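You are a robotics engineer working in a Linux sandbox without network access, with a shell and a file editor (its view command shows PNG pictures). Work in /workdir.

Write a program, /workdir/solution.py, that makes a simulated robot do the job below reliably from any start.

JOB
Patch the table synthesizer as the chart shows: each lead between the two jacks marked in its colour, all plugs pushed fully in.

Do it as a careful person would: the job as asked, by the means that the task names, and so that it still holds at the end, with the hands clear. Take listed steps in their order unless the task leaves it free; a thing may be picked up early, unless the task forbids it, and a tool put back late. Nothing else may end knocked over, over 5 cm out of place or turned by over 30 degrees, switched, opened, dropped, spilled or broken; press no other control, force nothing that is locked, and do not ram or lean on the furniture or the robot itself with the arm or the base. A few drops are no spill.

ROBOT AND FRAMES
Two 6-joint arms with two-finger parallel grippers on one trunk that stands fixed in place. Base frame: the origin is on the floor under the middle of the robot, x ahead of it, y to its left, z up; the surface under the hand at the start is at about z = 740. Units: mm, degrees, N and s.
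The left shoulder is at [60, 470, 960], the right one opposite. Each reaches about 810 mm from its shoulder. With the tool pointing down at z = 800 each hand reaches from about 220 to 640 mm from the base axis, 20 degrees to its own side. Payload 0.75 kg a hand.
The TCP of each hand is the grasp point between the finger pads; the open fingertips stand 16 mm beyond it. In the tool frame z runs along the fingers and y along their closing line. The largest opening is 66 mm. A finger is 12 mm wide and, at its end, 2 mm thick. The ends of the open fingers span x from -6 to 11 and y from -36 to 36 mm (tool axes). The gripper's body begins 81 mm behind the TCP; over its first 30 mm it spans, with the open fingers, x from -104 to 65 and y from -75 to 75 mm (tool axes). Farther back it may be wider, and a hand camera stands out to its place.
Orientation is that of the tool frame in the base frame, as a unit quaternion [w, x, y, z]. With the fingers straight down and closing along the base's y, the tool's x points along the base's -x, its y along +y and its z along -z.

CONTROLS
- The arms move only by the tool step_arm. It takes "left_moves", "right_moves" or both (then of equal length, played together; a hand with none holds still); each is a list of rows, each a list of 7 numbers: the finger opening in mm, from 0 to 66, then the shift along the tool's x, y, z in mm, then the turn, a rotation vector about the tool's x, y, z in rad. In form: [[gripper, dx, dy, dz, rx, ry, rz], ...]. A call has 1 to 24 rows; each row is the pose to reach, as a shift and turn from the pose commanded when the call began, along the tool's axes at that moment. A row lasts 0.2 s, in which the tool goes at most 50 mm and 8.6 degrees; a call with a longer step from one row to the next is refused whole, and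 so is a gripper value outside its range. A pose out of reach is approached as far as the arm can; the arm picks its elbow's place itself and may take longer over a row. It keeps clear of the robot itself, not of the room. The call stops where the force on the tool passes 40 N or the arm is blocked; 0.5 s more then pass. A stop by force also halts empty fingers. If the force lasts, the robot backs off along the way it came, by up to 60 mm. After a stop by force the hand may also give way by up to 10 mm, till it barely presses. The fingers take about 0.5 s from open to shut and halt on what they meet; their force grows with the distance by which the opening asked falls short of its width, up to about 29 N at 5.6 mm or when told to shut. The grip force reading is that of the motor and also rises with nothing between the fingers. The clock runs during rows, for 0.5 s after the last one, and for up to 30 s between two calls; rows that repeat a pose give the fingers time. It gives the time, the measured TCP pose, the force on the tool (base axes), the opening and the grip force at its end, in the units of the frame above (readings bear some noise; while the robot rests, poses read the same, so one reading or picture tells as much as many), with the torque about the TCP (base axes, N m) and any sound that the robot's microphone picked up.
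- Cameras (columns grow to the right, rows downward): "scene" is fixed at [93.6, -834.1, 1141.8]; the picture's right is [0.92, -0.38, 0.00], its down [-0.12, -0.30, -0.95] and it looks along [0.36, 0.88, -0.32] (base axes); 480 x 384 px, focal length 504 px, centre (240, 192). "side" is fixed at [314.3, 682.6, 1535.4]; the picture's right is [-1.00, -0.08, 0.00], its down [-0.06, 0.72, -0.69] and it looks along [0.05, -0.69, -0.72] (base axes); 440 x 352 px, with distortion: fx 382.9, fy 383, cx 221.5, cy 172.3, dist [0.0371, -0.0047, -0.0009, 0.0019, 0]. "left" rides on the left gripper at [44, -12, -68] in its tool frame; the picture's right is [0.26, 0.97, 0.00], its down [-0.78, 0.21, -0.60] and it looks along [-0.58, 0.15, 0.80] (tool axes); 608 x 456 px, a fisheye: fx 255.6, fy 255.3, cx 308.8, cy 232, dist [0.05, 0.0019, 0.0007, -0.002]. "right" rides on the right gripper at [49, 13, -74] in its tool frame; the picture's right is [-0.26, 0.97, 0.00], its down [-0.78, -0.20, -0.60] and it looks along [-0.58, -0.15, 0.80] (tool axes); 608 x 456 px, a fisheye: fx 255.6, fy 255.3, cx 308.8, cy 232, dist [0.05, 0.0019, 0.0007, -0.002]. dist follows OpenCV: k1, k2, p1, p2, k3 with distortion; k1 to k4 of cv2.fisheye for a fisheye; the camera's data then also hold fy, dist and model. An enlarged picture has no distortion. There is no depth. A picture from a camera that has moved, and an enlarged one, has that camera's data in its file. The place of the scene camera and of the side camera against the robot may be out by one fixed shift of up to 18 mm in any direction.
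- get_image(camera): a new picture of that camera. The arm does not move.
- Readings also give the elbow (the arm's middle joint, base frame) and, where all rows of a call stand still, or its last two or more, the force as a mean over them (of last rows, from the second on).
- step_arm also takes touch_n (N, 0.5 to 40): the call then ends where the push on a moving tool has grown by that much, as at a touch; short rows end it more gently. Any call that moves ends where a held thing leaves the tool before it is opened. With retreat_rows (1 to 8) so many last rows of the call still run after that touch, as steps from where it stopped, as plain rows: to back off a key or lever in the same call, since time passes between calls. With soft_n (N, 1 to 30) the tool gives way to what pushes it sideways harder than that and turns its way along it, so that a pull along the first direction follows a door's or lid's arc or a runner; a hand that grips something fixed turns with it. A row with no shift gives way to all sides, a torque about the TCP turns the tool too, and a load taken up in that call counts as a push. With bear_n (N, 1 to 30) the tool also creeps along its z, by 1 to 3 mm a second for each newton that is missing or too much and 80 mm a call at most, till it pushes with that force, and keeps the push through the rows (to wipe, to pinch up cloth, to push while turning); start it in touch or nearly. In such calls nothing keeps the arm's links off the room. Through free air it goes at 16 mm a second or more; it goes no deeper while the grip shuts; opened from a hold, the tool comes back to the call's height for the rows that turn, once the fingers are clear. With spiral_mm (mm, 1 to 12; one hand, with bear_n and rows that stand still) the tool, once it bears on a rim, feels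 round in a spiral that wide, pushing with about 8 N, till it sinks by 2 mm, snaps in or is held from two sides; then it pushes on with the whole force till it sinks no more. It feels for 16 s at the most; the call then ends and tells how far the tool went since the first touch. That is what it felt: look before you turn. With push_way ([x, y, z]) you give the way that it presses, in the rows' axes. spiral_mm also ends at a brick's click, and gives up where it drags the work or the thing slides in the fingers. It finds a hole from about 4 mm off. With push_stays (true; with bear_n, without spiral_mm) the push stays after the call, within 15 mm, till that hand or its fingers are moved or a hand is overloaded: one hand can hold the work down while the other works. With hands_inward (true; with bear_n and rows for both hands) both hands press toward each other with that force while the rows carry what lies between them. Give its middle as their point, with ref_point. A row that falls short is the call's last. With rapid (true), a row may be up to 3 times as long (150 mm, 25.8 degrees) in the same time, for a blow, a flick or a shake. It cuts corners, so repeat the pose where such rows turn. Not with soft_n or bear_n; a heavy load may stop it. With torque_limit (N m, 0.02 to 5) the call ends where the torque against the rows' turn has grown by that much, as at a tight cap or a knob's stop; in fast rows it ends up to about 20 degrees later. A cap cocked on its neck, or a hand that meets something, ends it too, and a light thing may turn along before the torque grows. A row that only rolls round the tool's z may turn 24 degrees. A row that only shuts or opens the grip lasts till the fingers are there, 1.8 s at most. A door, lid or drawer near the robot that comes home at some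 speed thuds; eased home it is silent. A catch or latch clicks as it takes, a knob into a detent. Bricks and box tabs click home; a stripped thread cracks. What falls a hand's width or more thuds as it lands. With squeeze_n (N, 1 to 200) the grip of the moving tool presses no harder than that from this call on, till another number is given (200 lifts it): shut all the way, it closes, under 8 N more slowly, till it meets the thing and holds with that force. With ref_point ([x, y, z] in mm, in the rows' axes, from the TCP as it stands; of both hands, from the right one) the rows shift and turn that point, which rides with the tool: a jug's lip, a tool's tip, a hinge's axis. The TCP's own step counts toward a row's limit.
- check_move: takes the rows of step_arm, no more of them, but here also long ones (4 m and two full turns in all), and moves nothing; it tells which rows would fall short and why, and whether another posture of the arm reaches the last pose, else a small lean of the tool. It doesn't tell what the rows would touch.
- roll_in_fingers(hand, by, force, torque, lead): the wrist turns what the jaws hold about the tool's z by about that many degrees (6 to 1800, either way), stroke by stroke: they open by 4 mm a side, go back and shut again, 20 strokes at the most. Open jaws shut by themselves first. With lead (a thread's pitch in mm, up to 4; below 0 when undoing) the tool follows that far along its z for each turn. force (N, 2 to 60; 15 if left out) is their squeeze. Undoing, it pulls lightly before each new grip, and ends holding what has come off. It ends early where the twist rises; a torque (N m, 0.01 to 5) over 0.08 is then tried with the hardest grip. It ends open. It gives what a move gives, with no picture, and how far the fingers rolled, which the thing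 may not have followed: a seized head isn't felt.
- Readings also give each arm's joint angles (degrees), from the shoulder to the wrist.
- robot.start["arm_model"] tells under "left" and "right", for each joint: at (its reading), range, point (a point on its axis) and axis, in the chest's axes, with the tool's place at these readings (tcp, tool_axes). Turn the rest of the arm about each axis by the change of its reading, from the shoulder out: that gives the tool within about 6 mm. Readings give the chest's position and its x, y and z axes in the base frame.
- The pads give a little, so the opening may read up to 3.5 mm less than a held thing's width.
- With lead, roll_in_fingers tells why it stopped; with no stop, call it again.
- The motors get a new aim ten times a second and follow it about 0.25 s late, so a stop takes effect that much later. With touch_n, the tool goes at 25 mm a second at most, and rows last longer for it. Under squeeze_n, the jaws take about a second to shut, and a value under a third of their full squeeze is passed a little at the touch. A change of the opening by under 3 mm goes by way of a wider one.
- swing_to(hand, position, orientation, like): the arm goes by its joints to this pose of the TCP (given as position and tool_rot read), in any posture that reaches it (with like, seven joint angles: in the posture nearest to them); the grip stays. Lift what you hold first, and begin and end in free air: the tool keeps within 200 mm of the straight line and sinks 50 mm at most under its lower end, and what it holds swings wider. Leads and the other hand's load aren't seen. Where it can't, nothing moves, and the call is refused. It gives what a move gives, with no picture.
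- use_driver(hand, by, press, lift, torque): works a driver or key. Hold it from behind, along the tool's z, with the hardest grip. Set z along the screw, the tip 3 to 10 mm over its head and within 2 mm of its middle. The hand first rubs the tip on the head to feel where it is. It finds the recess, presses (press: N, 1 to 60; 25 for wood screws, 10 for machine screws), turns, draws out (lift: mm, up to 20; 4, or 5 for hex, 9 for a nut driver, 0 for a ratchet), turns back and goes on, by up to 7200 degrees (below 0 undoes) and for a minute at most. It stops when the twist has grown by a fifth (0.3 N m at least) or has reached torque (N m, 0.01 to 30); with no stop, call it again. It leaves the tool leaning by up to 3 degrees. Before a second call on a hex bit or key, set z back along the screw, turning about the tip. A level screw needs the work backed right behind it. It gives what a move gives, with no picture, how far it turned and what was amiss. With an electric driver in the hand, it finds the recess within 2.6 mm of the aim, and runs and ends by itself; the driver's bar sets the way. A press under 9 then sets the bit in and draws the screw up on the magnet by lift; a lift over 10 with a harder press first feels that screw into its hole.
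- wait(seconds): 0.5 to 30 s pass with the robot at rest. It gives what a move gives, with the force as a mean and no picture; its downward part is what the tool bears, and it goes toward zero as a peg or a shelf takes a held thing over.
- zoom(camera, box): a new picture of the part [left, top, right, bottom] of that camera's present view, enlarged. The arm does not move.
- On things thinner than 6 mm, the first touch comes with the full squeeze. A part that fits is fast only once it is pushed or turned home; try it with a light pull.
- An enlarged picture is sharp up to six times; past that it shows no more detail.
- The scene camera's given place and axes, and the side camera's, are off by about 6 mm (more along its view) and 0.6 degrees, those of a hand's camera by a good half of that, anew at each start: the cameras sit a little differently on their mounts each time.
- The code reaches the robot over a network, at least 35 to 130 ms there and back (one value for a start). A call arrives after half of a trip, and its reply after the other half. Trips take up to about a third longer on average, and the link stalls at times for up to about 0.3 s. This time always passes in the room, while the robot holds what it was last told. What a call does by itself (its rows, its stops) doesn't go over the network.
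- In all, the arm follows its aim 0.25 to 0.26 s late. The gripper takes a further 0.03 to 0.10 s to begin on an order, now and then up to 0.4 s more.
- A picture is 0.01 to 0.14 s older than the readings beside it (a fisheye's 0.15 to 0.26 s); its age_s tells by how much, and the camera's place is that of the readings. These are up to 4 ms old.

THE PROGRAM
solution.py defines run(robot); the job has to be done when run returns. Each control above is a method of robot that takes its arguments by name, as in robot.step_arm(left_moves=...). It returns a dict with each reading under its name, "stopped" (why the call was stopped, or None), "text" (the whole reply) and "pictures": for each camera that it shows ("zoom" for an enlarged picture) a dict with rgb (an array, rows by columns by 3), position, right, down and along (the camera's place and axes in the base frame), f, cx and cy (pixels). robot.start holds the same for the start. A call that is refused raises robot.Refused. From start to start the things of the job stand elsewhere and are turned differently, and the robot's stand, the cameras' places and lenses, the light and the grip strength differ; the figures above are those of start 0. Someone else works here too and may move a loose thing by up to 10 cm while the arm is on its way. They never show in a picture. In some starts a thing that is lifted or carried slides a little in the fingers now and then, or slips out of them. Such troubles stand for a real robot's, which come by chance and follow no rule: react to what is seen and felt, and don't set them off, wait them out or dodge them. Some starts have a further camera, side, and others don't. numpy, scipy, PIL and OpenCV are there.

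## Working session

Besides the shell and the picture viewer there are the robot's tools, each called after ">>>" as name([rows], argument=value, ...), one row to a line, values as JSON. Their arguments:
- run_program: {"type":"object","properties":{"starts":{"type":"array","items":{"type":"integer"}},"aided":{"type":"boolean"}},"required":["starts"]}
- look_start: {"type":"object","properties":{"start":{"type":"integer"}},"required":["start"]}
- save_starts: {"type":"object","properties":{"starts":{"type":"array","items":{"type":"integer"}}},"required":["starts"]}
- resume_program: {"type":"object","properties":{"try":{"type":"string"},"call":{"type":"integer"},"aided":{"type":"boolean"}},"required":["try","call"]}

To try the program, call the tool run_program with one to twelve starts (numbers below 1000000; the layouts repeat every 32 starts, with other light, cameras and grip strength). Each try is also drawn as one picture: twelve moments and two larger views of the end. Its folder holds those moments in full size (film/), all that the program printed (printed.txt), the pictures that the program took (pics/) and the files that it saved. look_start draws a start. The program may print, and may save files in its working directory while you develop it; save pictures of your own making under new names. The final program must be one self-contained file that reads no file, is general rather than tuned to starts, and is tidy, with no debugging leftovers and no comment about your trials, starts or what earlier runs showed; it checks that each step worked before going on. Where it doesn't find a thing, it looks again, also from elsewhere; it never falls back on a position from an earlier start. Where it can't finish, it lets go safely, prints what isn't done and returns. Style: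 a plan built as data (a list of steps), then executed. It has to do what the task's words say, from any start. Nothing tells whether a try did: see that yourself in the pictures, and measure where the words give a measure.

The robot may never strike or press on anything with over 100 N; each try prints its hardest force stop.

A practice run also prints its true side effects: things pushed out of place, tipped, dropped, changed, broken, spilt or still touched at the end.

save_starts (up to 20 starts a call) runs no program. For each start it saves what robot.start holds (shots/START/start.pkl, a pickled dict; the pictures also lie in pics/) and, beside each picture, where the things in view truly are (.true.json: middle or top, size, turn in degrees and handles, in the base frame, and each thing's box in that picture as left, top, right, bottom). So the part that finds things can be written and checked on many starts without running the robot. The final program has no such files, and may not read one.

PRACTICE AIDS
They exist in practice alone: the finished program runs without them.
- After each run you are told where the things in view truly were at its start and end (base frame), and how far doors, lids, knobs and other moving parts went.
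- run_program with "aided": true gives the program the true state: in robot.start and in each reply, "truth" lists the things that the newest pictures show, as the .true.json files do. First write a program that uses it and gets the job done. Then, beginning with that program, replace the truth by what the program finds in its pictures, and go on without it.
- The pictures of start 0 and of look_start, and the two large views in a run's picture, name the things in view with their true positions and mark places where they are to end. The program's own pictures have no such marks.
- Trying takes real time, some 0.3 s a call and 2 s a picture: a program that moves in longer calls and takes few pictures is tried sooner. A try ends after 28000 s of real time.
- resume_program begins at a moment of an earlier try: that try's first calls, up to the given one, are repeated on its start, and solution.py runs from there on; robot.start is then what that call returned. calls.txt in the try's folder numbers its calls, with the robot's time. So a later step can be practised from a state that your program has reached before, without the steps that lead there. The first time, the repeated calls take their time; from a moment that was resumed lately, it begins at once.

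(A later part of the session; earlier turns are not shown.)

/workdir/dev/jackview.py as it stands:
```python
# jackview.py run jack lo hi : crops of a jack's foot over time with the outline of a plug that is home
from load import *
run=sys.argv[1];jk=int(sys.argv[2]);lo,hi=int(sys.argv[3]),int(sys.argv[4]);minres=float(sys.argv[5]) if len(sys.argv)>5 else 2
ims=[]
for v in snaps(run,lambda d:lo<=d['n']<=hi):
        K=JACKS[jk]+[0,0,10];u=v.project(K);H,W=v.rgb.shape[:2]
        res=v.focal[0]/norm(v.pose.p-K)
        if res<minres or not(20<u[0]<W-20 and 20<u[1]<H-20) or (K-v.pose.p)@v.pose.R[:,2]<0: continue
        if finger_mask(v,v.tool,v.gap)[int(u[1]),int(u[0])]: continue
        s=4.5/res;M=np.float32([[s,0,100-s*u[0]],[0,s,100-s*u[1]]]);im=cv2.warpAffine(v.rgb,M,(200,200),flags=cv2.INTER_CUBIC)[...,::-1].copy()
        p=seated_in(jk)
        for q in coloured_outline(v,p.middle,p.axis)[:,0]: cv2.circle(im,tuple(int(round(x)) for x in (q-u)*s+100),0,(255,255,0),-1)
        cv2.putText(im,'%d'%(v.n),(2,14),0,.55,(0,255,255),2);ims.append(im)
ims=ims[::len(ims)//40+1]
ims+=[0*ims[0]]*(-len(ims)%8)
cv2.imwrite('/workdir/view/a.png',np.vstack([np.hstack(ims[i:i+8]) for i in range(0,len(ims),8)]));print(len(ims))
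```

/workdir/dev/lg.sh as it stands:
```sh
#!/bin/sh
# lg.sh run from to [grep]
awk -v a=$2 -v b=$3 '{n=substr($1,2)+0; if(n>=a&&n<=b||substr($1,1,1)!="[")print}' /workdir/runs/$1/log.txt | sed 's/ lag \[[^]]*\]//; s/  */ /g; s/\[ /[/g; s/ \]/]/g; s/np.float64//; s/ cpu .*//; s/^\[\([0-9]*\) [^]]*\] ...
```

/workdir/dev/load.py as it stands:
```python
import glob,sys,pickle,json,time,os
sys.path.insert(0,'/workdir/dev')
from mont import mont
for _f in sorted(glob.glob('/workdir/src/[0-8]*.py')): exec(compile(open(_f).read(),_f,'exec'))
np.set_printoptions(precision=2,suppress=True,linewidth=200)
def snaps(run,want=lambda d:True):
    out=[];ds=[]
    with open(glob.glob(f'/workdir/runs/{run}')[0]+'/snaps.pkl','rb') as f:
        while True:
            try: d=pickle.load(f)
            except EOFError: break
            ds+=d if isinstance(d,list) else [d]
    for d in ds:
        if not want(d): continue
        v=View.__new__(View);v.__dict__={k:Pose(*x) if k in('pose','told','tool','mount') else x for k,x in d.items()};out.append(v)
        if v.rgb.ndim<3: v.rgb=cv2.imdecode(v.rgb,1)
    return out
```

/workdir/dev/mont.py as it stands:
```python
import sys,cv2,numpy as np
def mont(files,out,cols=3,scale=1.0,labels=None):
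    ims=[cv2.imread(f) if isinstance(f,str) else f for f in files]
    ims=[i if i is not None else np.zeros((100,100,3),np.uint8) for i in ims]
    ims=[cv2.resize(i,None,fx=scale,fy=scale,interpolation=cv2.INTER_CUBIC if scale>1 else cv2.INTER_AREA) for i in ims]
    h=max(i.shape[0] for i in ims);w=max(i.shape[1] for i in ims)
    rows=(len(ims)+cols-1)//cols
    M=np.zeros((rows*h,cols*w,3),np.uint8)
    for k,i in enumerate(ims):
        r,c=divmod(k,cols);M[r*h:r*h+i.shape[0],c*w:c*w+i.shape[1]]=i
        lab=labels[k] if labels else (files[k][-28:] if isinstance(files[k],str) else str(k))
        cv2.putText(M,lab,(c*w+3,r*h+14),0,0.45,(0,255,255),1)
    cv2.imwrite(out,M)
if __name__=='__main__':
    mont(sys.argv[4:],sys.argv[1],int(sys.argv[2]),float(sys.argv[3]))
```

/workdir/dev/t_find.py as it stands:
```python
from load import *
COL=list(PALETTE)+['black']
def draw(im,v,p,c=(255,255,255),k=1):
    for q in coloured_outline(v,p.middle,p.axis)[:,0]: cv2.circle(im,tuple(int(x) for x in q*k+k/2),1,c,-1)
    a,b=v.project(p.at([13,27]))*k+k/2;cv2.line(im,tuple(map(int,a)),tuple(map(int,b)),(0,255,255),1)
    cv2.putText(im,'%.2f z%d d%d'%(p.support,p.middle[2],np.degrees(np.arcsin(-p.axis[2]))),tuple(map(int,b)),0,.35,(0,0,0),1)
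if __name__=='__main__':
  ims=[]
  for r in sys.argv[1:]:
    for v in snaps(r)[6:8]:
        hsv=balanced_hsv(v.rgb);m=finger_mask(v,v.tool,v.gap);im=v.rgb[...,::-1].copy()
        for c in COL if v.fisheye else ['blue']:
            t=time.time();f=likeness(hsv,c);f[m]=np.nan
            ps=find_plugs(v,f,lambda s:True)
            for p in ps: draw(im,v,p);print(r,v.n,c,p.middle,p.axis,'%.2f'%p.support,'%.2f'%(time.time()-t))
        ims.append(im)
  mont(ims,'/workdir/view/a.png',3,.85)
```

View /workdir/runs/036_start437/film.png

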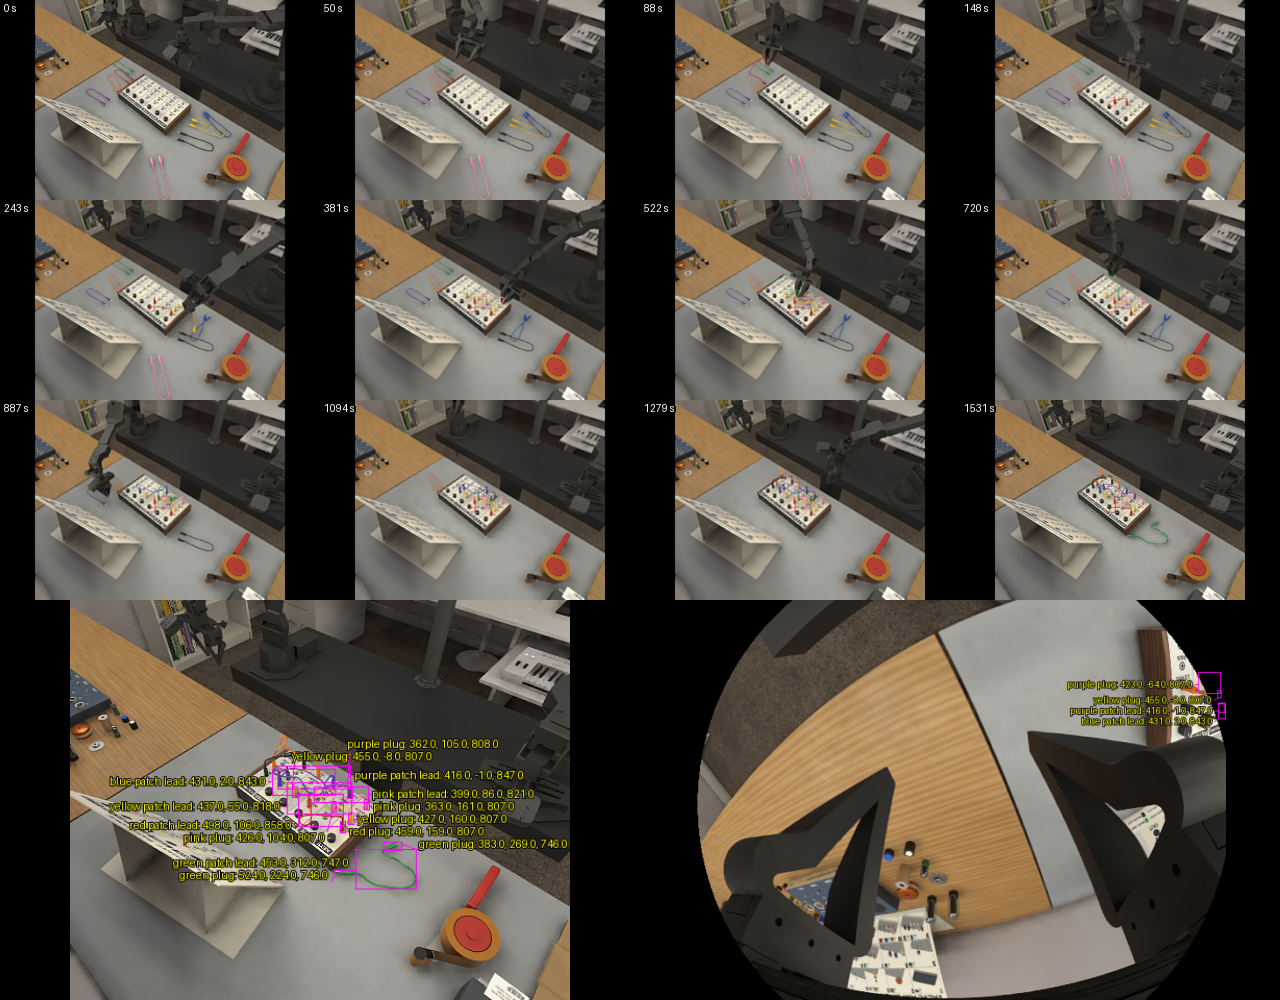

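```bash
cd /workdir/dev; python3 show.py 036_start437 310 312 313 332 337 338 356 361 362
```

```text
(no output)
```

View /workdir/view/a.png

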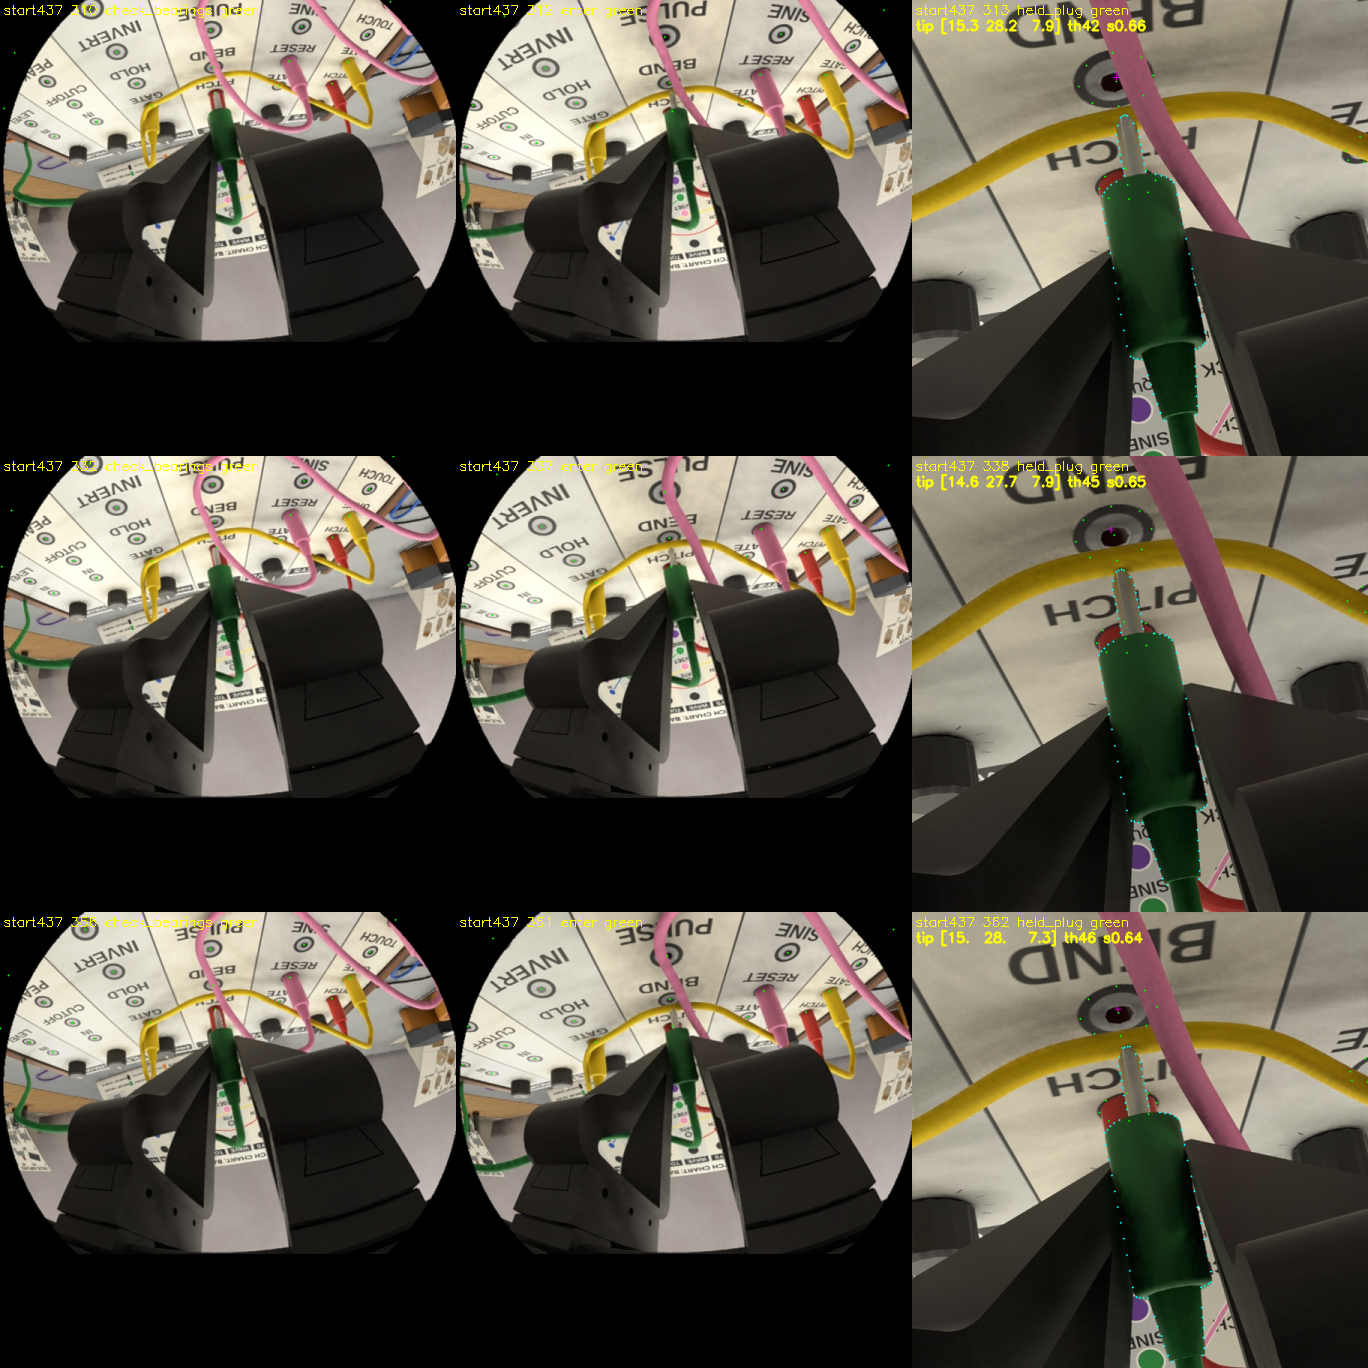

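```bash
cd /workdir/dev; W=200 sh lg.sh 036_start437 497 545 | grep -v "grasp\|close_up" | head -70; echo ......; W=220 sh lg.sh 036_start437 958 1035 | head -120
```

```text
497 << held_plug [r, Plug([6. 0.1 7.] [0.66 -0. 0.75] th41 s0.67)] -> Plug([6. 0. 7.3] [0.67 -0.01 0.75] th42 s0.63)
497 >> seat [r, Plug([6. 0. 7.3] [0.67 -0.01 0.75] th42 s0.63), 9, green]
498 r move [3.2 24.6 59.3] err [0.2 -0.6 1.] [-0.3 -0.2 0.3] F [-0.4, 0.9, 1.7] gap 10.7 21.9 strain 0.0 {'rest': 1, 'pace': 32}
499 r bearings True [0.1 0.7 -0.1] [0.08 -0.01 -0.05] (0.5, 1.5) panel [412.9 22.2 797.1] -0.89
500 r move [21.2 28.2 34.5] err [0.6 -0.6 0.3] [-0.4 -0. -0.] F [-3.5, -6.1, 1.9] gap 10.7 21.8 strain 0.0 {'pace': 15, 'rest': 1}
501 r bearings True [-0.2 -0. -0.1] [0.01 0.02 0.14] (0.5, 1.5) panel [413.1 22.1 797.1] -0.96
502 << held_plug [r, Plug([6. 0. 7.3] [0.67 -0.01 0.75] th42 s0.63)] -> Plug([6. 0.1 7.4] [0.67 -0. 0.74] th42 s0.65)
503 r move [21.4 27.7 28.8] err [0.8 -1.1 -0.5] [-0.1 -0.3 -0.3] F [-0.2, 0.1, 1.4] gap 10.7 22.1 strain 0.0 {'pace': 3}
504 r move [21.1 28.7 23.8] err [0.5 -0.2 -1.5] [-0.2 -0.1 0.2] F [-0.8, -0.8, 2.6] gap 10.7 22.0 strain 0.0 {'pace': 3, 'push': array([-0., -0., -2.])}
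505 r move [21. 28.6 23.4] err [0.4 -0.3 0.6] [-0.1 0.1 0.2] F [-0.7, -4.0, 2.9] gap 10.7 22.2 strain 0.0 {'pace': 3, 'push': array([-0.89, 0.48, -2.74])}
505 << ease_in [r, Plug([6. 0.1 7.4] [0.67 -0. 0.74] th42 s0.65), 12, [16. 28. 0.]] -> True
506 r move [21.1 28.6 16.] err [0.4 -0.2 3.7] [-0.5 -0.6 0.2] F [-2.6, -1.1, 16.2] gap 10.7 21.9 strain 0.0 {'pace': 3, 'push': array([0, 0, -10])}
507 r move [21.6 28.6 14.9] err [0.9 -0.2 2.6] [-0.4 -0.7 0.3] F [-2.8, -3.1, 20.4] gap 10.7 21.9 strain 0.0 {'pace': 3, 'push': array([0, 0, -16])}
508 r move [21.1 29.1 14.6] err [-0.5 0.5 -0.3] [-0.4 0.1 0.4] F [-3.0, -4.9, 2.3] gap 10.7 21.8 strain 0.0 {'push': array([-0., -0., -2.])}
509 r move [19.6 30.4 15.4] err [0. 0. 0.] [0. 0. 0.] F [-2.4, -3.0, 0.9] gap 20.7 0.0 strain 0.0 {'opening': 21}
510 r move [18.8 30.9 16.3] err [-1.1 2. 0.1] [0.2 -0. 0.4] F [3.3, 6.1, -1.6] gap 20.7 0.0 strain 0.0 {'pace': 3}
511 r move [20.1 29.2 17.2] err [0. 0. 0.] [0. 0. 0.] F [2.0, 8.2, -0.3] gap 10.4 21.5 strain 0.0 {'opening': 0, 'squeeze_n': 200}
512 r move [20.7 29. 17.] err [0.7 0.2 4.5] [-0.2 -0.7 0.5] F [-5.5, -6.5, 16.1] gap 10.4 21.2 strain 0.0 {'pace': 3, 'push': array([0, 0, -10])}
513 r move [20.8 28.9 16.9] err [0.8 0.1 4.3] [-0.4 -0.6 0.3] F [-3.3, -7.1, 19.0] gap 10.4 21.5 strain 0.0 {'pace': 3, 'push': array([0, 0, -16])}
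514 r move [19.7 28.9 16.9] err [-1. 0. -6.] [-0.2 0.2 0.2] F [3.3, 3.9, -7.3] gap 10.7 21.8 strain 0.0 {'pace': 3, 'push': array([0., 0., 2.]), 'squeeze_n': 200}
515 r move [19.9 29. 18.8] err [-0.8 0.1 -4.1] [-0.2 0.2 0.1] F [-0.3, 0.4, -7.3] gap 10.7 22.0 strain 0.0 {'pace': 3, 'push': array([0., 0., 6.]), 'squeeze_n': 200}
516 r move [25.9 30.9 41.] err [5. 1.8 16.1] [1.2 -0.9 -0.] F [0.6, 1.2, -3.2] gap 10.7 22.0 strain 0.0 {'pace': 3, 'push': array([2.46, -0.43, 10.]), 'squeeze_n': 200}
517 r move [22. 28.7 55.9] err [1.2 -0.2 -1.] [0.1 -0.2 -0.1] F [0.0, 1.3, -2.0] gap 10.7 22.4 strain 0.0 {'pace': 15}
517 << draw_up [r] -> None
518 r move [21.4 28.8 118.9] err [-0.7 0.1 -1.1] [-0.2 0.2 0.1] F [-0.2, -0.7, -2.4] gap 10.7 22.1 strain 0.0 {'pace': 25}
519 << held_plug [r, Plug([5.6 0. 8.] [0.67 0. 0.75] th42 s0.00)] -> Plug([6.2 0.2 8.3] [0.68 -0.02 0.73] th43 s0.61)
520 r move [3.8 24.4 59.6] err [1.2 -0.5 0.4] [-0.3 -0.1 -0.3] F [0.9, 1.2, 1.8] gap 10.7 22.0 strain 0.0 {'rest': 1, 'pace': 32}
521 r bearings True [-0.1 0.1 -0.] [0.1 0.03 0.01] (0.5, 1.5) panel [413.1 22.1 797.1] -0.97
522 r move [26.4 16.3 32.2] err [-0.4 0.6 0.1] [0.3 0.2 -0.2] F [0.1, 1.0, 1.1] gap 10.7 22.0 strain 0.0 {'pace': 12}
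523 r move [7.7 35.9 27.5] err [4.9 -3.7 0.3] [-0.3 -0. -0.2] F [-0.3, -6.5, 2.9] gap 10.7 21.8 strain 0.0 {'pace': 4, 'push': array([-0. , -0. , -1.5])}
524 r move [2.7 38.7 56.3] err [-0.1 -0.9 -2.9] [-0.4 0.1 0.1] F [-0.2, -0.5, -3.5] gap 10.7 21.7 strain 0.0 {'pace': 12}
525 r move [20.1 28.6 35.] err [-0.1 -0.1 -0.2] [0.2 -0. 0.2] F [-2.7, -6.5, 1.5] gap 10.7 22.2 strain 0.0 {'pace': 15, 'rest': 1}
526 r bearings True [-0.1 0.2 0.3] [-0.11 0.09 0.02] (0.5, 1.5) panel [413.2 21.9 797.1] -0.98
527 << held_plug [r, Plug([6.2 0.2 8.3] [0.68 -0.02 0.73] th43 s0.61)] -> Plug([6.1 0.1 8.4] [0.71 -0.01 0.7] th46 s0.62)
528 r move [20.4 29. 31.2] err [0.5 0.3 0.8] [0. 0.2 -0.] F [0.8, 0.9, 1.4] gap 10.7 21.9 strain 0.0 {'pace': 3}
529 r move [19.6 28.3 25.] err [-0.3 -0.4 -1.4] [-0.1 0. 0.1] F [-0.8, 0.3, 3.3] gap 10.7 21.7 strain 0.0 {'pace': 3, 'push': array([-0., -0., -2.])}
530 r move [19.9 28.4 23.7] err [-0. -0.3 -0.3] [-0.2 0. 0.2] F [-3.9, -7.9, 4.8] gap 10.7 22.1 strain 0.0 {'pace': 3, 'push': array([0.51, 0.68, -2.74])}
530 << ease_in [r, Plug([6.1 0.1 8.4] [0.71 -0.01 0.7] th46 s0.62), 12, [16. 28. 0.]] -> True
531 r move [20.4 28.5 17.] err [0.3 -0.2 3.6] [-0.5 -0.6 0.4] F [-3.8, -6.0, 15.2] gap 10.7 22.1 strain 0.0 {'pace': 3, 'push': array([0, 0, -10])}
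532 r move [21.1 28.6 15.3] err [1. -0.1 1.8] [-0.4 -0.6 0.4] F [-2.7, -2.1, 18.1] gap 10.7 22.4 strain 0.0 {'pace': 3, 'push': array([0, 0, -16])}
533 r move [20.7 29. 15.] err [-0.4 0.4 -0.2] [-0.1 -0. 0.1] F [-1.8, -1.7, 4.1] gap 10.7 21.6 strain 0.0 {'push': array([-0., -0., -2.])}
534 r move [20.1 29.5 15.8] err [0. 0. 0.] [0. 0. 0.] F [-1.5, -1.7, 1.2] gap 20.7 0.0 strain 0.0 {'opening': 21}
535 r move [19.2 29.9 16.2] err [-0.7 1.1 0.5] [-0.1 -0.2 0.2] F [1.2, 5.5, -1.0] gap 20.7 0.0 strain 0.0 {'pace': 3}
536 r move [20.1 28.8 16.7] err [0. 0. 0.] [0. 0. 0.] F [0.5, 2.7, -0.3] gap 10.4 22.2 strain 0.0 {'opening': 0, 'squeeze_n': 200}
537 r move [20.4 28.5 17.] err [0.6 -0.3 4.1] [-0. -0.4 0.1] F [-3.4, -2.9, 15.4] gap 10.4 22.0 strain 0.0 {'pace': 3, 'push': array([0, 0, -10])}
538 TEXT heard: snap
538 r move [20.3 28.4 15.4] err [0.4 -0.4 2.6] [-0. -0.6 0.1] F [-1.9, -2.3, 18.5] gap 10.4 22.1 strain 0.0 {'pace': 3, 'push': array([0, 0, -16])}
539 r move [19.9 28.8 15.] err [-0.4 0.4 -0.4] [-0. -0.1 0.1] F [-0.3, 2.0, 5.6] gap 10.4 22.2 strain 0.0 {'push': array([-0., -0., -4.])}
540 r move [19.7 29.4 15.7] err [0. 0. 0.] [0. 0. 0.] F [-1.0, -1.2, 0.9] gap 21.1 0.0 strain 0.0 {'opening': 21}
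541 r move [-43.7 13.9 105.] err [-0. -1.2 -3.] [-0.3 0. 0.] F [0.6, -1.2, -2.0] gap 21.5 0.1 strain 0.0 {'pace': 25}
541 << seat [r, Plug([6. 0. 7.3] [0.67 -0.01 0.75] th42 s0.63), 9, green] -> None
541 << plug_in [green] -> None
542 >> plug_in [green]
542 >> search [green]
543 r move [32.3 -231.2 134.8] err [-0.9 0.4 -1.9] [0.5 0.3 0.1] F [-0.4, 0.8, 0.9] gap 65.9 0.1 strain 0.0 {'rest': 1, 'opening': 66}
545 << search [green] -> [r, Plug([10.8 -189.7 -33.8] [0.28 -0.56 -0.78] th161 s0.87)]
545 >> pick [r, Plug([10.8 -189.7 -33.8] [0.28 -0.56 -0.78] th161 s0.87), green]
......
958 >> inspect []
959 r move [-84.3 -82.7 224.3] err [-1.4 0.6 -1.1] [0.4 -0. 0.2] F [-0.8, 0.3, -2.2] gap 65.9 0.0 strain 0.0 {'rest': 1, 'opening': 66}
960 r bearings True [0.6 -0.6 0.2] [-0.12 -0.09 0.01] (0.5, 1.5) panel [413.2 22.1 797.5] -0.95
961 r bearings True [0.5 -0.5 0.1] [-0.08 -0.06 0.01] (0.5, 1.5) panel [413. 22.3 797.4] -0.98
962 r move [-168.3 -146. 153.7] err [0.5 -0.4 -0.] [-0. -0.3 -0.2] F [0.4, 4.1, -0.2] gap 65.9 0.0 strain 0.0 {'rest': 1, 'opening': 66}
963 r bearings True [0.1 0.1 0.4] [0.02 -0.01 0.1] (0.5, 1.5) panel [413. 22.2 797.4] -1.01
964 r bearings True [-0. 0.3 0.4] [0.03 -0.02 0.06] (0.5, 1.5) panel [413.1 22.1 797.3] -1.02
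964 << heights_of_plugs [r, [12, 16, 17, 20, 19, 21, 15]] -> [0. 0.25 0. -1.5 -0.75 0. 0.]
965 r move [-69.4 -472.9 178.1] err [-1.6 -0.2 -3.6] [0.8 0.5 0.] F [-4.3, 0.1, -1.9] gap 65.9 0.1 strain 0.0 {'rest': 1}
966 l move [-81.4 82.5 222.4] err [-1.2 0.3 -2.9] [0.7 0.2 0.2] F [-2.8, 4.5, -2.1] gap 65.9 0.1 strain 0.0 {'rest': 1, 'opening': 66}
967 l bearings True [0. 0.8 0.9] [0.05 -0.01 -0.14] (0.5, 1.5) panel [413.1 21.8 797.4] -0.94
968 l bearings True [0.3 0.2 0.3] [0.04 -0.03 -0.04] (0.5, 1.5) panel [412.9 21.7 797.4] -0.91
969 l move [-166.5 143.8 154.9] err [0.3 0.2 -0.1] [0.2 -0.2 0.1] F [0.8, -4.1, -0.4] gap 65.9 0.1 strain 0.0 {'rest': 1, 'opening': 66}
970 l bearings True [-0.2 -0. 1.] [-0.12 -0.04 0.02] (0.5, 1.5) panel [413.1 21.5 797.3] -0.93
971 l bearings True [0. 0.4 1.] [-0.07 -0.07 -0.07] (0.5, 1.5) panel [413.2 21.3 797.2] -0.88
972 l move [-45.5 142. 189.9] err [-1. 0.4 -2.1] [-0. 0.4 -0.2] F [-3.5, 2.6, -1.8] gap 65.9 0.1 strain 0.0 {'rest': 1, 'opening': 66}
973 l bearings True [-0.3 -0.4 -0.4] [-0.06 0.06 0.13] (0.5, 1.5) panel [413.2 21.5 797.2] -0.96
974 l bearings True [-0.1 -0.4 -0.1] [-0.03 0. 0.06] (0.5, 1.5) panel [413.2 21.7 797.2] -0.99
975 l move [-77.9 38.1 191.8] err [0.4 -0.8 -0.2] [0.2 -0.1 -0.1] F [-1.8, 6.1, -2.0] gap 65.9 0.1 strain 0.0 {'rest': 1, 'opening': 66}
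976 l bearings True [0.1 0.6 0.6] [0.09 -0. -0.07] (0.5, 1.5) panel [413.1 21.4 797.2] -0.94
977 l bearings True [0.5 0.6 0.1] [0.01 -0.01 -0.04] (0.5, 1.5) panel [412.8 21.1 797.2] -0.92
977 << heights_of_plugs [l, [8, 0, 1, 5, 3, 9, 6, 11, 7]] -> [0.25 0.25 0.5 0. 0.25 4.25 0. 0. 0.]
977 >> pull_out [l, 9, 4.2]
978 l move [-3.8 27.7 44.3] err [-1.4 -0.3 0.8] [0.1 -0.1 0.2] F [-5.1, 6.5, 2.9] gap 21.5 0.3 strain 0.0 {'rest': 1, 'opening': 21}
979 l bearings True [-1. -0.9 0.2] [-0.06 0.04 -0.05] (0.5, 1.5) panel [413.4 21.7 797.2] -0.9
980 l move [8.7 24.4 20.3] err [-11.3 -3.7 3.7] [0.1 0.4 0.2] F [-24.9, 19.1, 14.5] gap 22.9 6.8 strain 0.0 {'pace': 8, 'push': array([0., 0., 0.])}
981 l move [9.3 25.4 18.8] err [-10.7 -2.7 2.2] [0.4 0.5 0.] F [-24.1, 16.3, 15.1] gap 22.6 6.3 strain 0.0 {'pace': 8, 'push': array([2., 2., -2.])}
982 l move [5.8 26.2 17.7] err [-3.4 0.7 -1.] [0.5 0.4 0.6] F [-10.3, 7.2, 6.6] gap 21.8 4.6 strain 0.0 {'push': array([-0., -0., -2.])}
983 l move [4.3 27.5 16.6] err [0. 0. 0.] [0. 0. 0.] F [-12.1, 8.1, 10.3] gap 6.3 22.1 strain 0.0 {'opening': 0, 'squeeze_n': 200}
983 SETBACK inspect - the fingers stand 6.3 mm apart, which is not a plug
984 >> recover [None]
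985 l move [3.2 28.7 16.3] err [-1. 1.1 -0.3] [0.2 0.2 0.2] F [-9.1, 7.4, 7.2] gap 5.9 21.9 strain 0.0 {'push': array([0., 0., 0.])}
986 l move [3. 29. 16.6] err [0. 0. 0.] [0. 0. 0.] F [-5.7, 6.4, 3.5] gap 21.5 1.2 strain 0.0 {'opening': 21}
987 l move [-52.3 27.1 117.6] err [0.7 0.8 0.7] [-0.3 -0.3 0.] F [0.3, 0.4, -2.0] gap 20.7 0.0 strain 0.0 {'pace': 25}
988 l move [-52.4 26.6 120.9] err [-0.1 -0.5 0.9] [-0.1 -0. -0.2] F [0.1, -0.1, -3.3] gap 20.7 0.0 strain 0.0 
989 l move [-51.2 27.5 150.6] err [1. 0.4 0.6] [-0.2 -0.5 0.1] F [-3.5, 4.7, -0.9] gap 20.7 0.2 strain 0.0 
989 << recover [None] -> None
989 >> inspect []
990 l move [-79.4 83.2 226.4] err [0.8 1.1 1.2] [-0.1 0. 0.] F [3.4, -4.6, 1.1] gap 65.9 0.2 strain 0.0 {'rest': 1, 'opening': 66}
991 l bearings True [-0.1 0.4 0.1] [0.03 0.01 0.13] (0.5, 1.5) panel [413.4 21.4 797.2] -0.94
992 l bearings True [0.3 0.3 -0.2] [0.05 -0.01 0.04] (0.5, 1.5) panel [413.2 21.3 797.2] -0.94
993 l move [-166.1 143.4 155.8] err [0.8 -0.3 0.9] [0.1 -0.2 0.2] F [1.1, -4.0, -0.1] gap 65.9 0.0 strain 0.0 {'rest': 1, 'opening': 66}
994 l bearings True [0.1 -0.6 0.7] [-0.14 -0.04 0.01] (0.5, 1.5) panel [413.1 21.5 797.2] -0.96
995 l bearings True [0.1 -0.1 0.8] [-0.08 -0.06 -0.05] (0.5, 1.5) panel [413.1 21.5 797.1] -0.94
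995 << heights_of_plugs [l, [8, 0, 1, 5, 3, 6, 11, 7]] -> [0.25 0. 0. 0.25 0.25 -0.25 0.25 1.]
996 l move [-84.4 424.2 178.7] err [-1.3 -2.3 -3.2] [-0.9 0.5 -0.1] F [-3.6, 0.0, -1.8] gap 65.9 0.1 strain 0.0 {'rest': 1}
997 r move [-82.3 -83.1 224.5] err [0.6 0.2 -0.9] [-0.5 -0.1 0.1] F [-2.6, -5.4, -2.6] gap 65.9 0.0 strain 0.0 {'rest': 1, 'opening': 66}
998 r bearings True [0.2 -0.5 -0.1] [-0.06 -0.01 0.02] (0.5, 1.5) panel [413. 21.8 797.1] -0.97
999 r bearings True [0.2 -0.3 -0.2] [-0.05 0. 0.02] (0.5, 1.5) panel [412.8 21.9 797.2] -0.99
1000 r move [-168. -145.6 153.] err [0.7 0. -0.7] [-0.3 -0.2 -0.2] F [0.2, 5.2, -1.2] gap 65.9 0.0 strain 0.0 {'rest': 1, 'opening': 66}
1001 r bearings True [-0.1 0.3 0.3] [0.05 -0. 0.06] (0.5, 1.5) panel [412.9 21.8 797.1] -0.99
1002 r bearings True [-0.2 0.1 0.4] [0.04 -0.01 0.03] (0.5, 1.5) panel [413.1 21.7 797.1] -1.0
1003 r move [-46.2 -144.8 189.7] err [-0.9 -0.3 -2.3] [-0.2 0.1 -0.1] F [-3.9, -3.0, -0.9] gap 65.9 0.0 strain 0.0 {'rest': 1, 'opening': 66}
1004 r bearings True [-0.2 -0. -0.2] [-0.06 0.04 0.09] (0.5, 1.5) panel [413.3 21.7 797.1] -1.03
1005 r bearings True [-0.1 -0.1 -0.] [0. 0.02 0.03] (0.5, 1.5) panel [413.4 21.7 797.1] -1.04
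1005 << heights_of_plugs [r, [12, 16, 17, 20, 19, 21, 15]] -> [-0.5 0.75 0.25 -1.25 -0.75 0. 0.]
1005 << inspect [] -> None
1006 >> plug_in [green]
1006 >> search [green]
1007 r move [-66.6 -471.1 179.5] err [1.2 1.3 -2.4] [0.8 0.3 0.4] F [-2.5, 0.0, -0.4] gap 65.9 0.1 strain 0.0 {'rest': 1}
1008 l move [22.4 81.7 176.] err [0.6 -0.4 -1.6] [0.2 0.3 0.1] F [-4.6, 5.8, -2.8] gap 65.9 0.1 strain 0.0 {'rest': 1, 'opening': 66}
1009 l bearings True [0.2 0.7 -0.2] [0.1 -0.02 -0.2] (0.5, 1.5) panel [413.2 21.4 797.2] -0.95
1010 << close_up [l, [20.78 25.54 6.], green] -> [[Plug([15.6 28.4 24.1] [0.41 -0.26 -0.88] th155 s0.44)], ,]
1011 l move [-82.3 427.2 180.3] err [1. 0.6 -1.6] [-0.8 -0. 0.] F [3.2, -1.1, 0.2] gap 65.9 0.0 strain 0.0 {'rest': 1}
1012 r move [19.3 -83.4 176.2] err [0.1 -0.1 -1.9] [-0.6 0.3 -0.] F [-5.3, -6.7, -2.4] gap 65.9 0.0 strain 0.0 {'rest': 1, 'opening': 66}
1013 r bearings True [0.2 -0.5 -0.4] [-0.06 -0.02 -0.02] (0.5, 1.5) panel [413.2 21.7 797.2] -0.95
1014 << close_up [r, [21.9 36.79 6.], green] -> [[Plug([15.4 26.3 26.6] [0.08 0.2 -0.98] th175 s0.55)], ,]
1015 << close_up [r, [-2.61 133.75 6.], green] -> [[], ,]
1016 r move [-68.3 -469. 178.2] err [0. 3.3 -3.7] [0.6 0.2 0.1] F [4.6, 1.6, 0.0] gap 65.9 0.0 strain 0.0 {'rest': 1}
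1017 l move [-118. 103.3 134.5] err [1.1 1.2 -1.9] [0.4 -0. -0.3] F [1.4, -1.0, 1.2] gap 65.9 0.0 strain 0.0 {'rest': 1, 'opening': 66}
1018 l bearings True [-0.3 0.6 0.6] [0.02 -0. -0.01] (0.5, 1.5) panel [413.3 21.4 797.2] -0.94
1019 l move [-84.8 426.4 178.8] err [-1.4 -0.2 -3.1] [-0.6 0.4 0.2] F [-3.1, -0.8, -1.4] gap 65.9 0.0 strain 0.0 {'rest': 1}
1020 r move [-120.2 -105. 134.8] err [1.6 -1.8 -1.8] [-0.4 -0.2 -0.1] F [0.5, 0.2, 2.4] gap 65.9 0.1 strain 0.0 {'rest': 1, 'opening': 66}
1021 r bearings True [-0. -0.8 0.] [0.04 0.01 0.16] (0.5, 1.5) panel [413.4 21.7 797.2] -1.02
1022 r move [-68.8 -471.2 177.7] err [-0.7 1.2 -4.1] [0.6 0.5 -0.1] F [0.7, -0.4, -2.1] gap 65.9 0.1 strain 0.0 {'rest': 1}
1023 l move [31.3 228.6 135.9] err [-0.7 -0.5 -0.5] [0.1 0.3 -0.1] F [0.8, -0.4, 2.5] gap 65.9 0.0 strain 0.0 {'rest': 1, 'opening': 66}
1025 << close_up [l, [15.87 -13.4 6.], green] -> [[Plug([16.6 22.1 12.6] [-0.01 0.08 -1.] th-179 s0.73)], ,]
1025 << grasp [l, Plug([16.6 22.1 12.6] [-0.01 0.08 -1.] th-179 s0.73)] -> [3.2, Pose([17. 21. 22.] z[0.05 -0.53 -0.85])]
1025 << grasp [r, Plug([16.6 22.1 12.6] [-0.01 0.08 -1.] th-179 s0.73)] -> [4.4, Pose([16. 21. 22.] z[0.64 0. -0.77])]
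1025 << search [green] -> [l, Plug([16.6 22.1 12.6] [-0.01 0.08 -1.] th-179 s0.73)]
1025 >> pick [l, Plug([16.6 22.1 12.6] [-0.01 0.08 -1.] th-179 s0.73), green]
1025 << grasp [l, Plug([16.6 22.1 12.6] [-0.01 0.08 -1.] th-179 s0.73)] -> [3.2, Pose([17. 21. 22.] z[0.05 -0.53 -0.85])]
1026 l move [15.5 35.7 37.1] err [0.1 0.8 -1.4] [0.4 0. -0.2] F [1.6, -0.5, 1.8] gap 31.8 0.2 strain 0.0 {'rest': 1, 'opening': 32}
1027 << close_up [l, [16.57 22.12 12.61], green] -> [[Plug([17.8 26.5 15.5] [-0.03 0.06 -1.] th-178 s0.80), Plug([-8.6 46.1 6.] [-0.44 -0.87 -0.21] th-116 s0.44)], ,]
1027 << sight [l, Plug([16.6 22.1 12.6] [-0.01 0.08 -1.] th-179 s0.73), green] -> Plug([17.8 26.5 15.5] [-0.03 0.06 -1.] th-178 s0.80)
1027 << grasp [l, Plug([17.8 26.5 15.5] [-0.03 0.06 -1.] th-178 s0.80)] -> [2.7, Pose([18. 26. 25.] z[0.05 -0.53 -0.85])]
1028 l move [18.6 33.5 29.6] err [1.2 1.6 0.] [0.3 -0.5 -0.2] F [-2.7, 4.4, 2.8] gap 21.1 0.1 strain 0.0 {'opening': 21, 'pace': 12}
1029 l move [21.2 24.4 16.] err [2.9 2.2 1.7] [-0. -0.4 0.2] F [-3.3, 5.7, 4.1] gap 21.1 0.1 strain 0.0 {'pace': 8, 'push': array([0., 0., 0.])}
1030 l move [20.6 23.2 15.3] err [2.3 0.9 1.] [-0. 0.1 0.3] F [-2.4, 4.7, 5.0] gap 20.7 0.1 strain 0.0 {'pace': 8, 'push': array([-2. , -2. , -1.7])}
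1031 << close_up [l, [17.76 26.51 15.49], green] -> [[Plug([17. 27.9 16.8] [-0. 0.04 -1.] th-180 s0.87)], ,]
1031 << sight [l, Plug([17.8 26.5 15.5] [-0.03 0.06 -1.] th-178 s0.80), green] -> Plug([17. 27.9 16.8] [-0. 0.04 -1.] th-180 s0.87)
1032 l move [19.3 21.7 15.] err [0. 0. 0.] [0. 0. 0.] F [-1.5, 5.7, 6.1] gap 12.9 20.2 strain 0.0 {'opening': 0, 'squeeze_n': 200}
1032 SETBACK patch green - the fingers stand 12.9 mm apart, which is not a plug
1033 >> recover [green]
1034 l move [19.3 21.5 15.1] err [-0. -0.2 0.1] [0.1 -0.1 -0.2] F [-0.5, 1.0, 0.1] gap 12.9 20.4 strain 0.0 {'push': array([0., 0., 0.])}
1035 l move [20.1 21.8 15.6] err [0. 0. 0.] [0. 0. 0.] F [0.1, -0.2, -0.1] gap 20.7 0.1 strain 0.0 {'opening': 21}
```

```bash
cd /workdir/dev; python3 jackview.py 036_start437 9 490 1100 1.5; sed -n 225,266p ../src/70_job.py
```

```text
24
        if hand.force[2] > 10:
            hand.move(hand.pose, push=-2 * UP)

    def pick(self, hand, plug, colour):
        """Grips the plug and lifts it. Gives how it lies in the fingers."""
        pose, plug = self.approach(hand, plug, colour)
        hand.reach(pose.shifted(-18 * pose.R[:, 2]), opening=AJAR, pace=12)
        self.straddle(hand, pose)
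        for _ in range(2 if plug.axis[2] < -0.3 else 0):  # a plug on its tip slides when the hand meets its lead
            now = self.sight(hand, plug, colour) or plug
            ray = now.middle - hand.pose(hand.mount.p)
            slide = now.middle - plug.middle - ray * (now.middle - plug.middle)[2] / ray[2]
            if not 2.5 < norm(slide) < 25:
                break
            pose, plug = pose.shifted(slide), Plug(plug.middle + slide, plug.axis)
            self.straddle(hand, pose)
        self.bench.loose.clear()
        self.grip(hand)
        if plug.axis[2] < -0.85 and ground_under(plug.middle) == 0:
            self.draw_up(hand)
        else:
            hand.move(hand.pose.shifted(25 * UP - 10 * pose.R[:, 2]), pace=20)
        self.check_grip(hand)
        return held_at(angle_between(pose.R[:, 2], plug.axis) * np.sign(pose.R[:, 0] @ plug.axis))

    def pull_out(self, hand, jack, proud=0.0):
        """Draws out the plug that stands in this jack, so many mm short of home. Gives how it lies in the fingers."""
        facing = self.bench.facing(hand, held_at(SLANT), jack)[1]
        if facing is None:
            raise Setback("the jack is out of reach")
        pose = upright(held_at(SLANT), facing, JACKS[jack] + (BODY - PIN + proud) * UP)
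        standoff = pose.shifted(-35 * pose.R[:, 2])
        self.use(hand)
        self.travel(hand, pose.shifted(-100 * pose.R[:, 2]), standoff, opening=AJAR)
        self.check_bearings(hand, standoff)
        self.straddle(hand, pose)
        self.grip(hand)
        self.bench.seated.pop(jack, None)
        self.draw_up(hand)
        return self.held_plug(hand, held_at(SLANT))

    def draw_up(self, hand):
```

View /workdir/view/a.png

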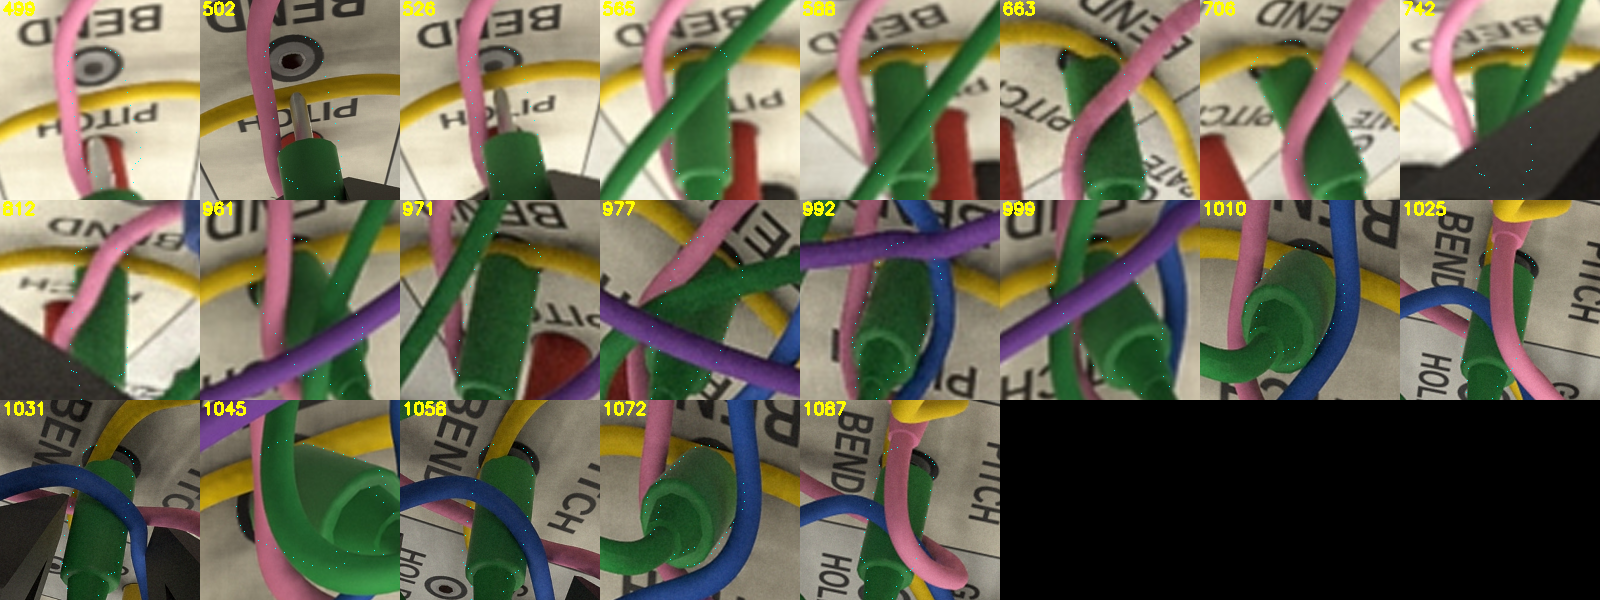

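```bash
cd /workdir/dev; cat wat.py; ls ../runs/036_start437 ../runs/036_start437/film | head -50; cat f4.py | head -80
```

```text
# wat.py run [n...] : debug scene zooms (last one if no n)
import sys,glob,json,numpy as np
from mont import mont
fs=[];args=sys.argv[1:]
def scene(run):
    out=[]
    for f in sorted(glob.glob(f'/workdir/runs/{run}/pics/*zoom*.json'),key=lambda f:int(f.split('/')[-1].split('_')[0])):
        p=json.load(open(f))['position']
        if np.linalg.norm(np.subtract(p,json.load(open(f'/workdir/runs/{run}/pics/000_scene.json'))['position']))<5: out.append(f[:-4]+'png')
    return out
for i,a in enumerate(args):
    if 'start' in a:
        S=scene(a)
        if i+1==len(args) or 'start' in args[i+1]: fs.append(S[-1])
    elif a=='all': fs+=S
    else: fs.append(S[int(a)])
c=2 if len(fs)<=4 else 3 if len(fs)<=9 else 4
mont(fs,'/workdir/view/a.png',c,{2:1.4,3:1,4:.85}[c])
../runs/036_start437:
calls.pkl
calls.txt
film
film.png
log.txt
pics
printed.txt
snaps.pkl
solution.py

../runs/036_start437/film:
00_0s.png
01_50s.png
02_88s.png
03_148s.png
04_243s.png
05_381s.png
06_522s.png
07_720s.png
08_887s.png
09_1094s.png
10_1279s.png
11_1531s.png
TIME_LIMIT=1500
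```

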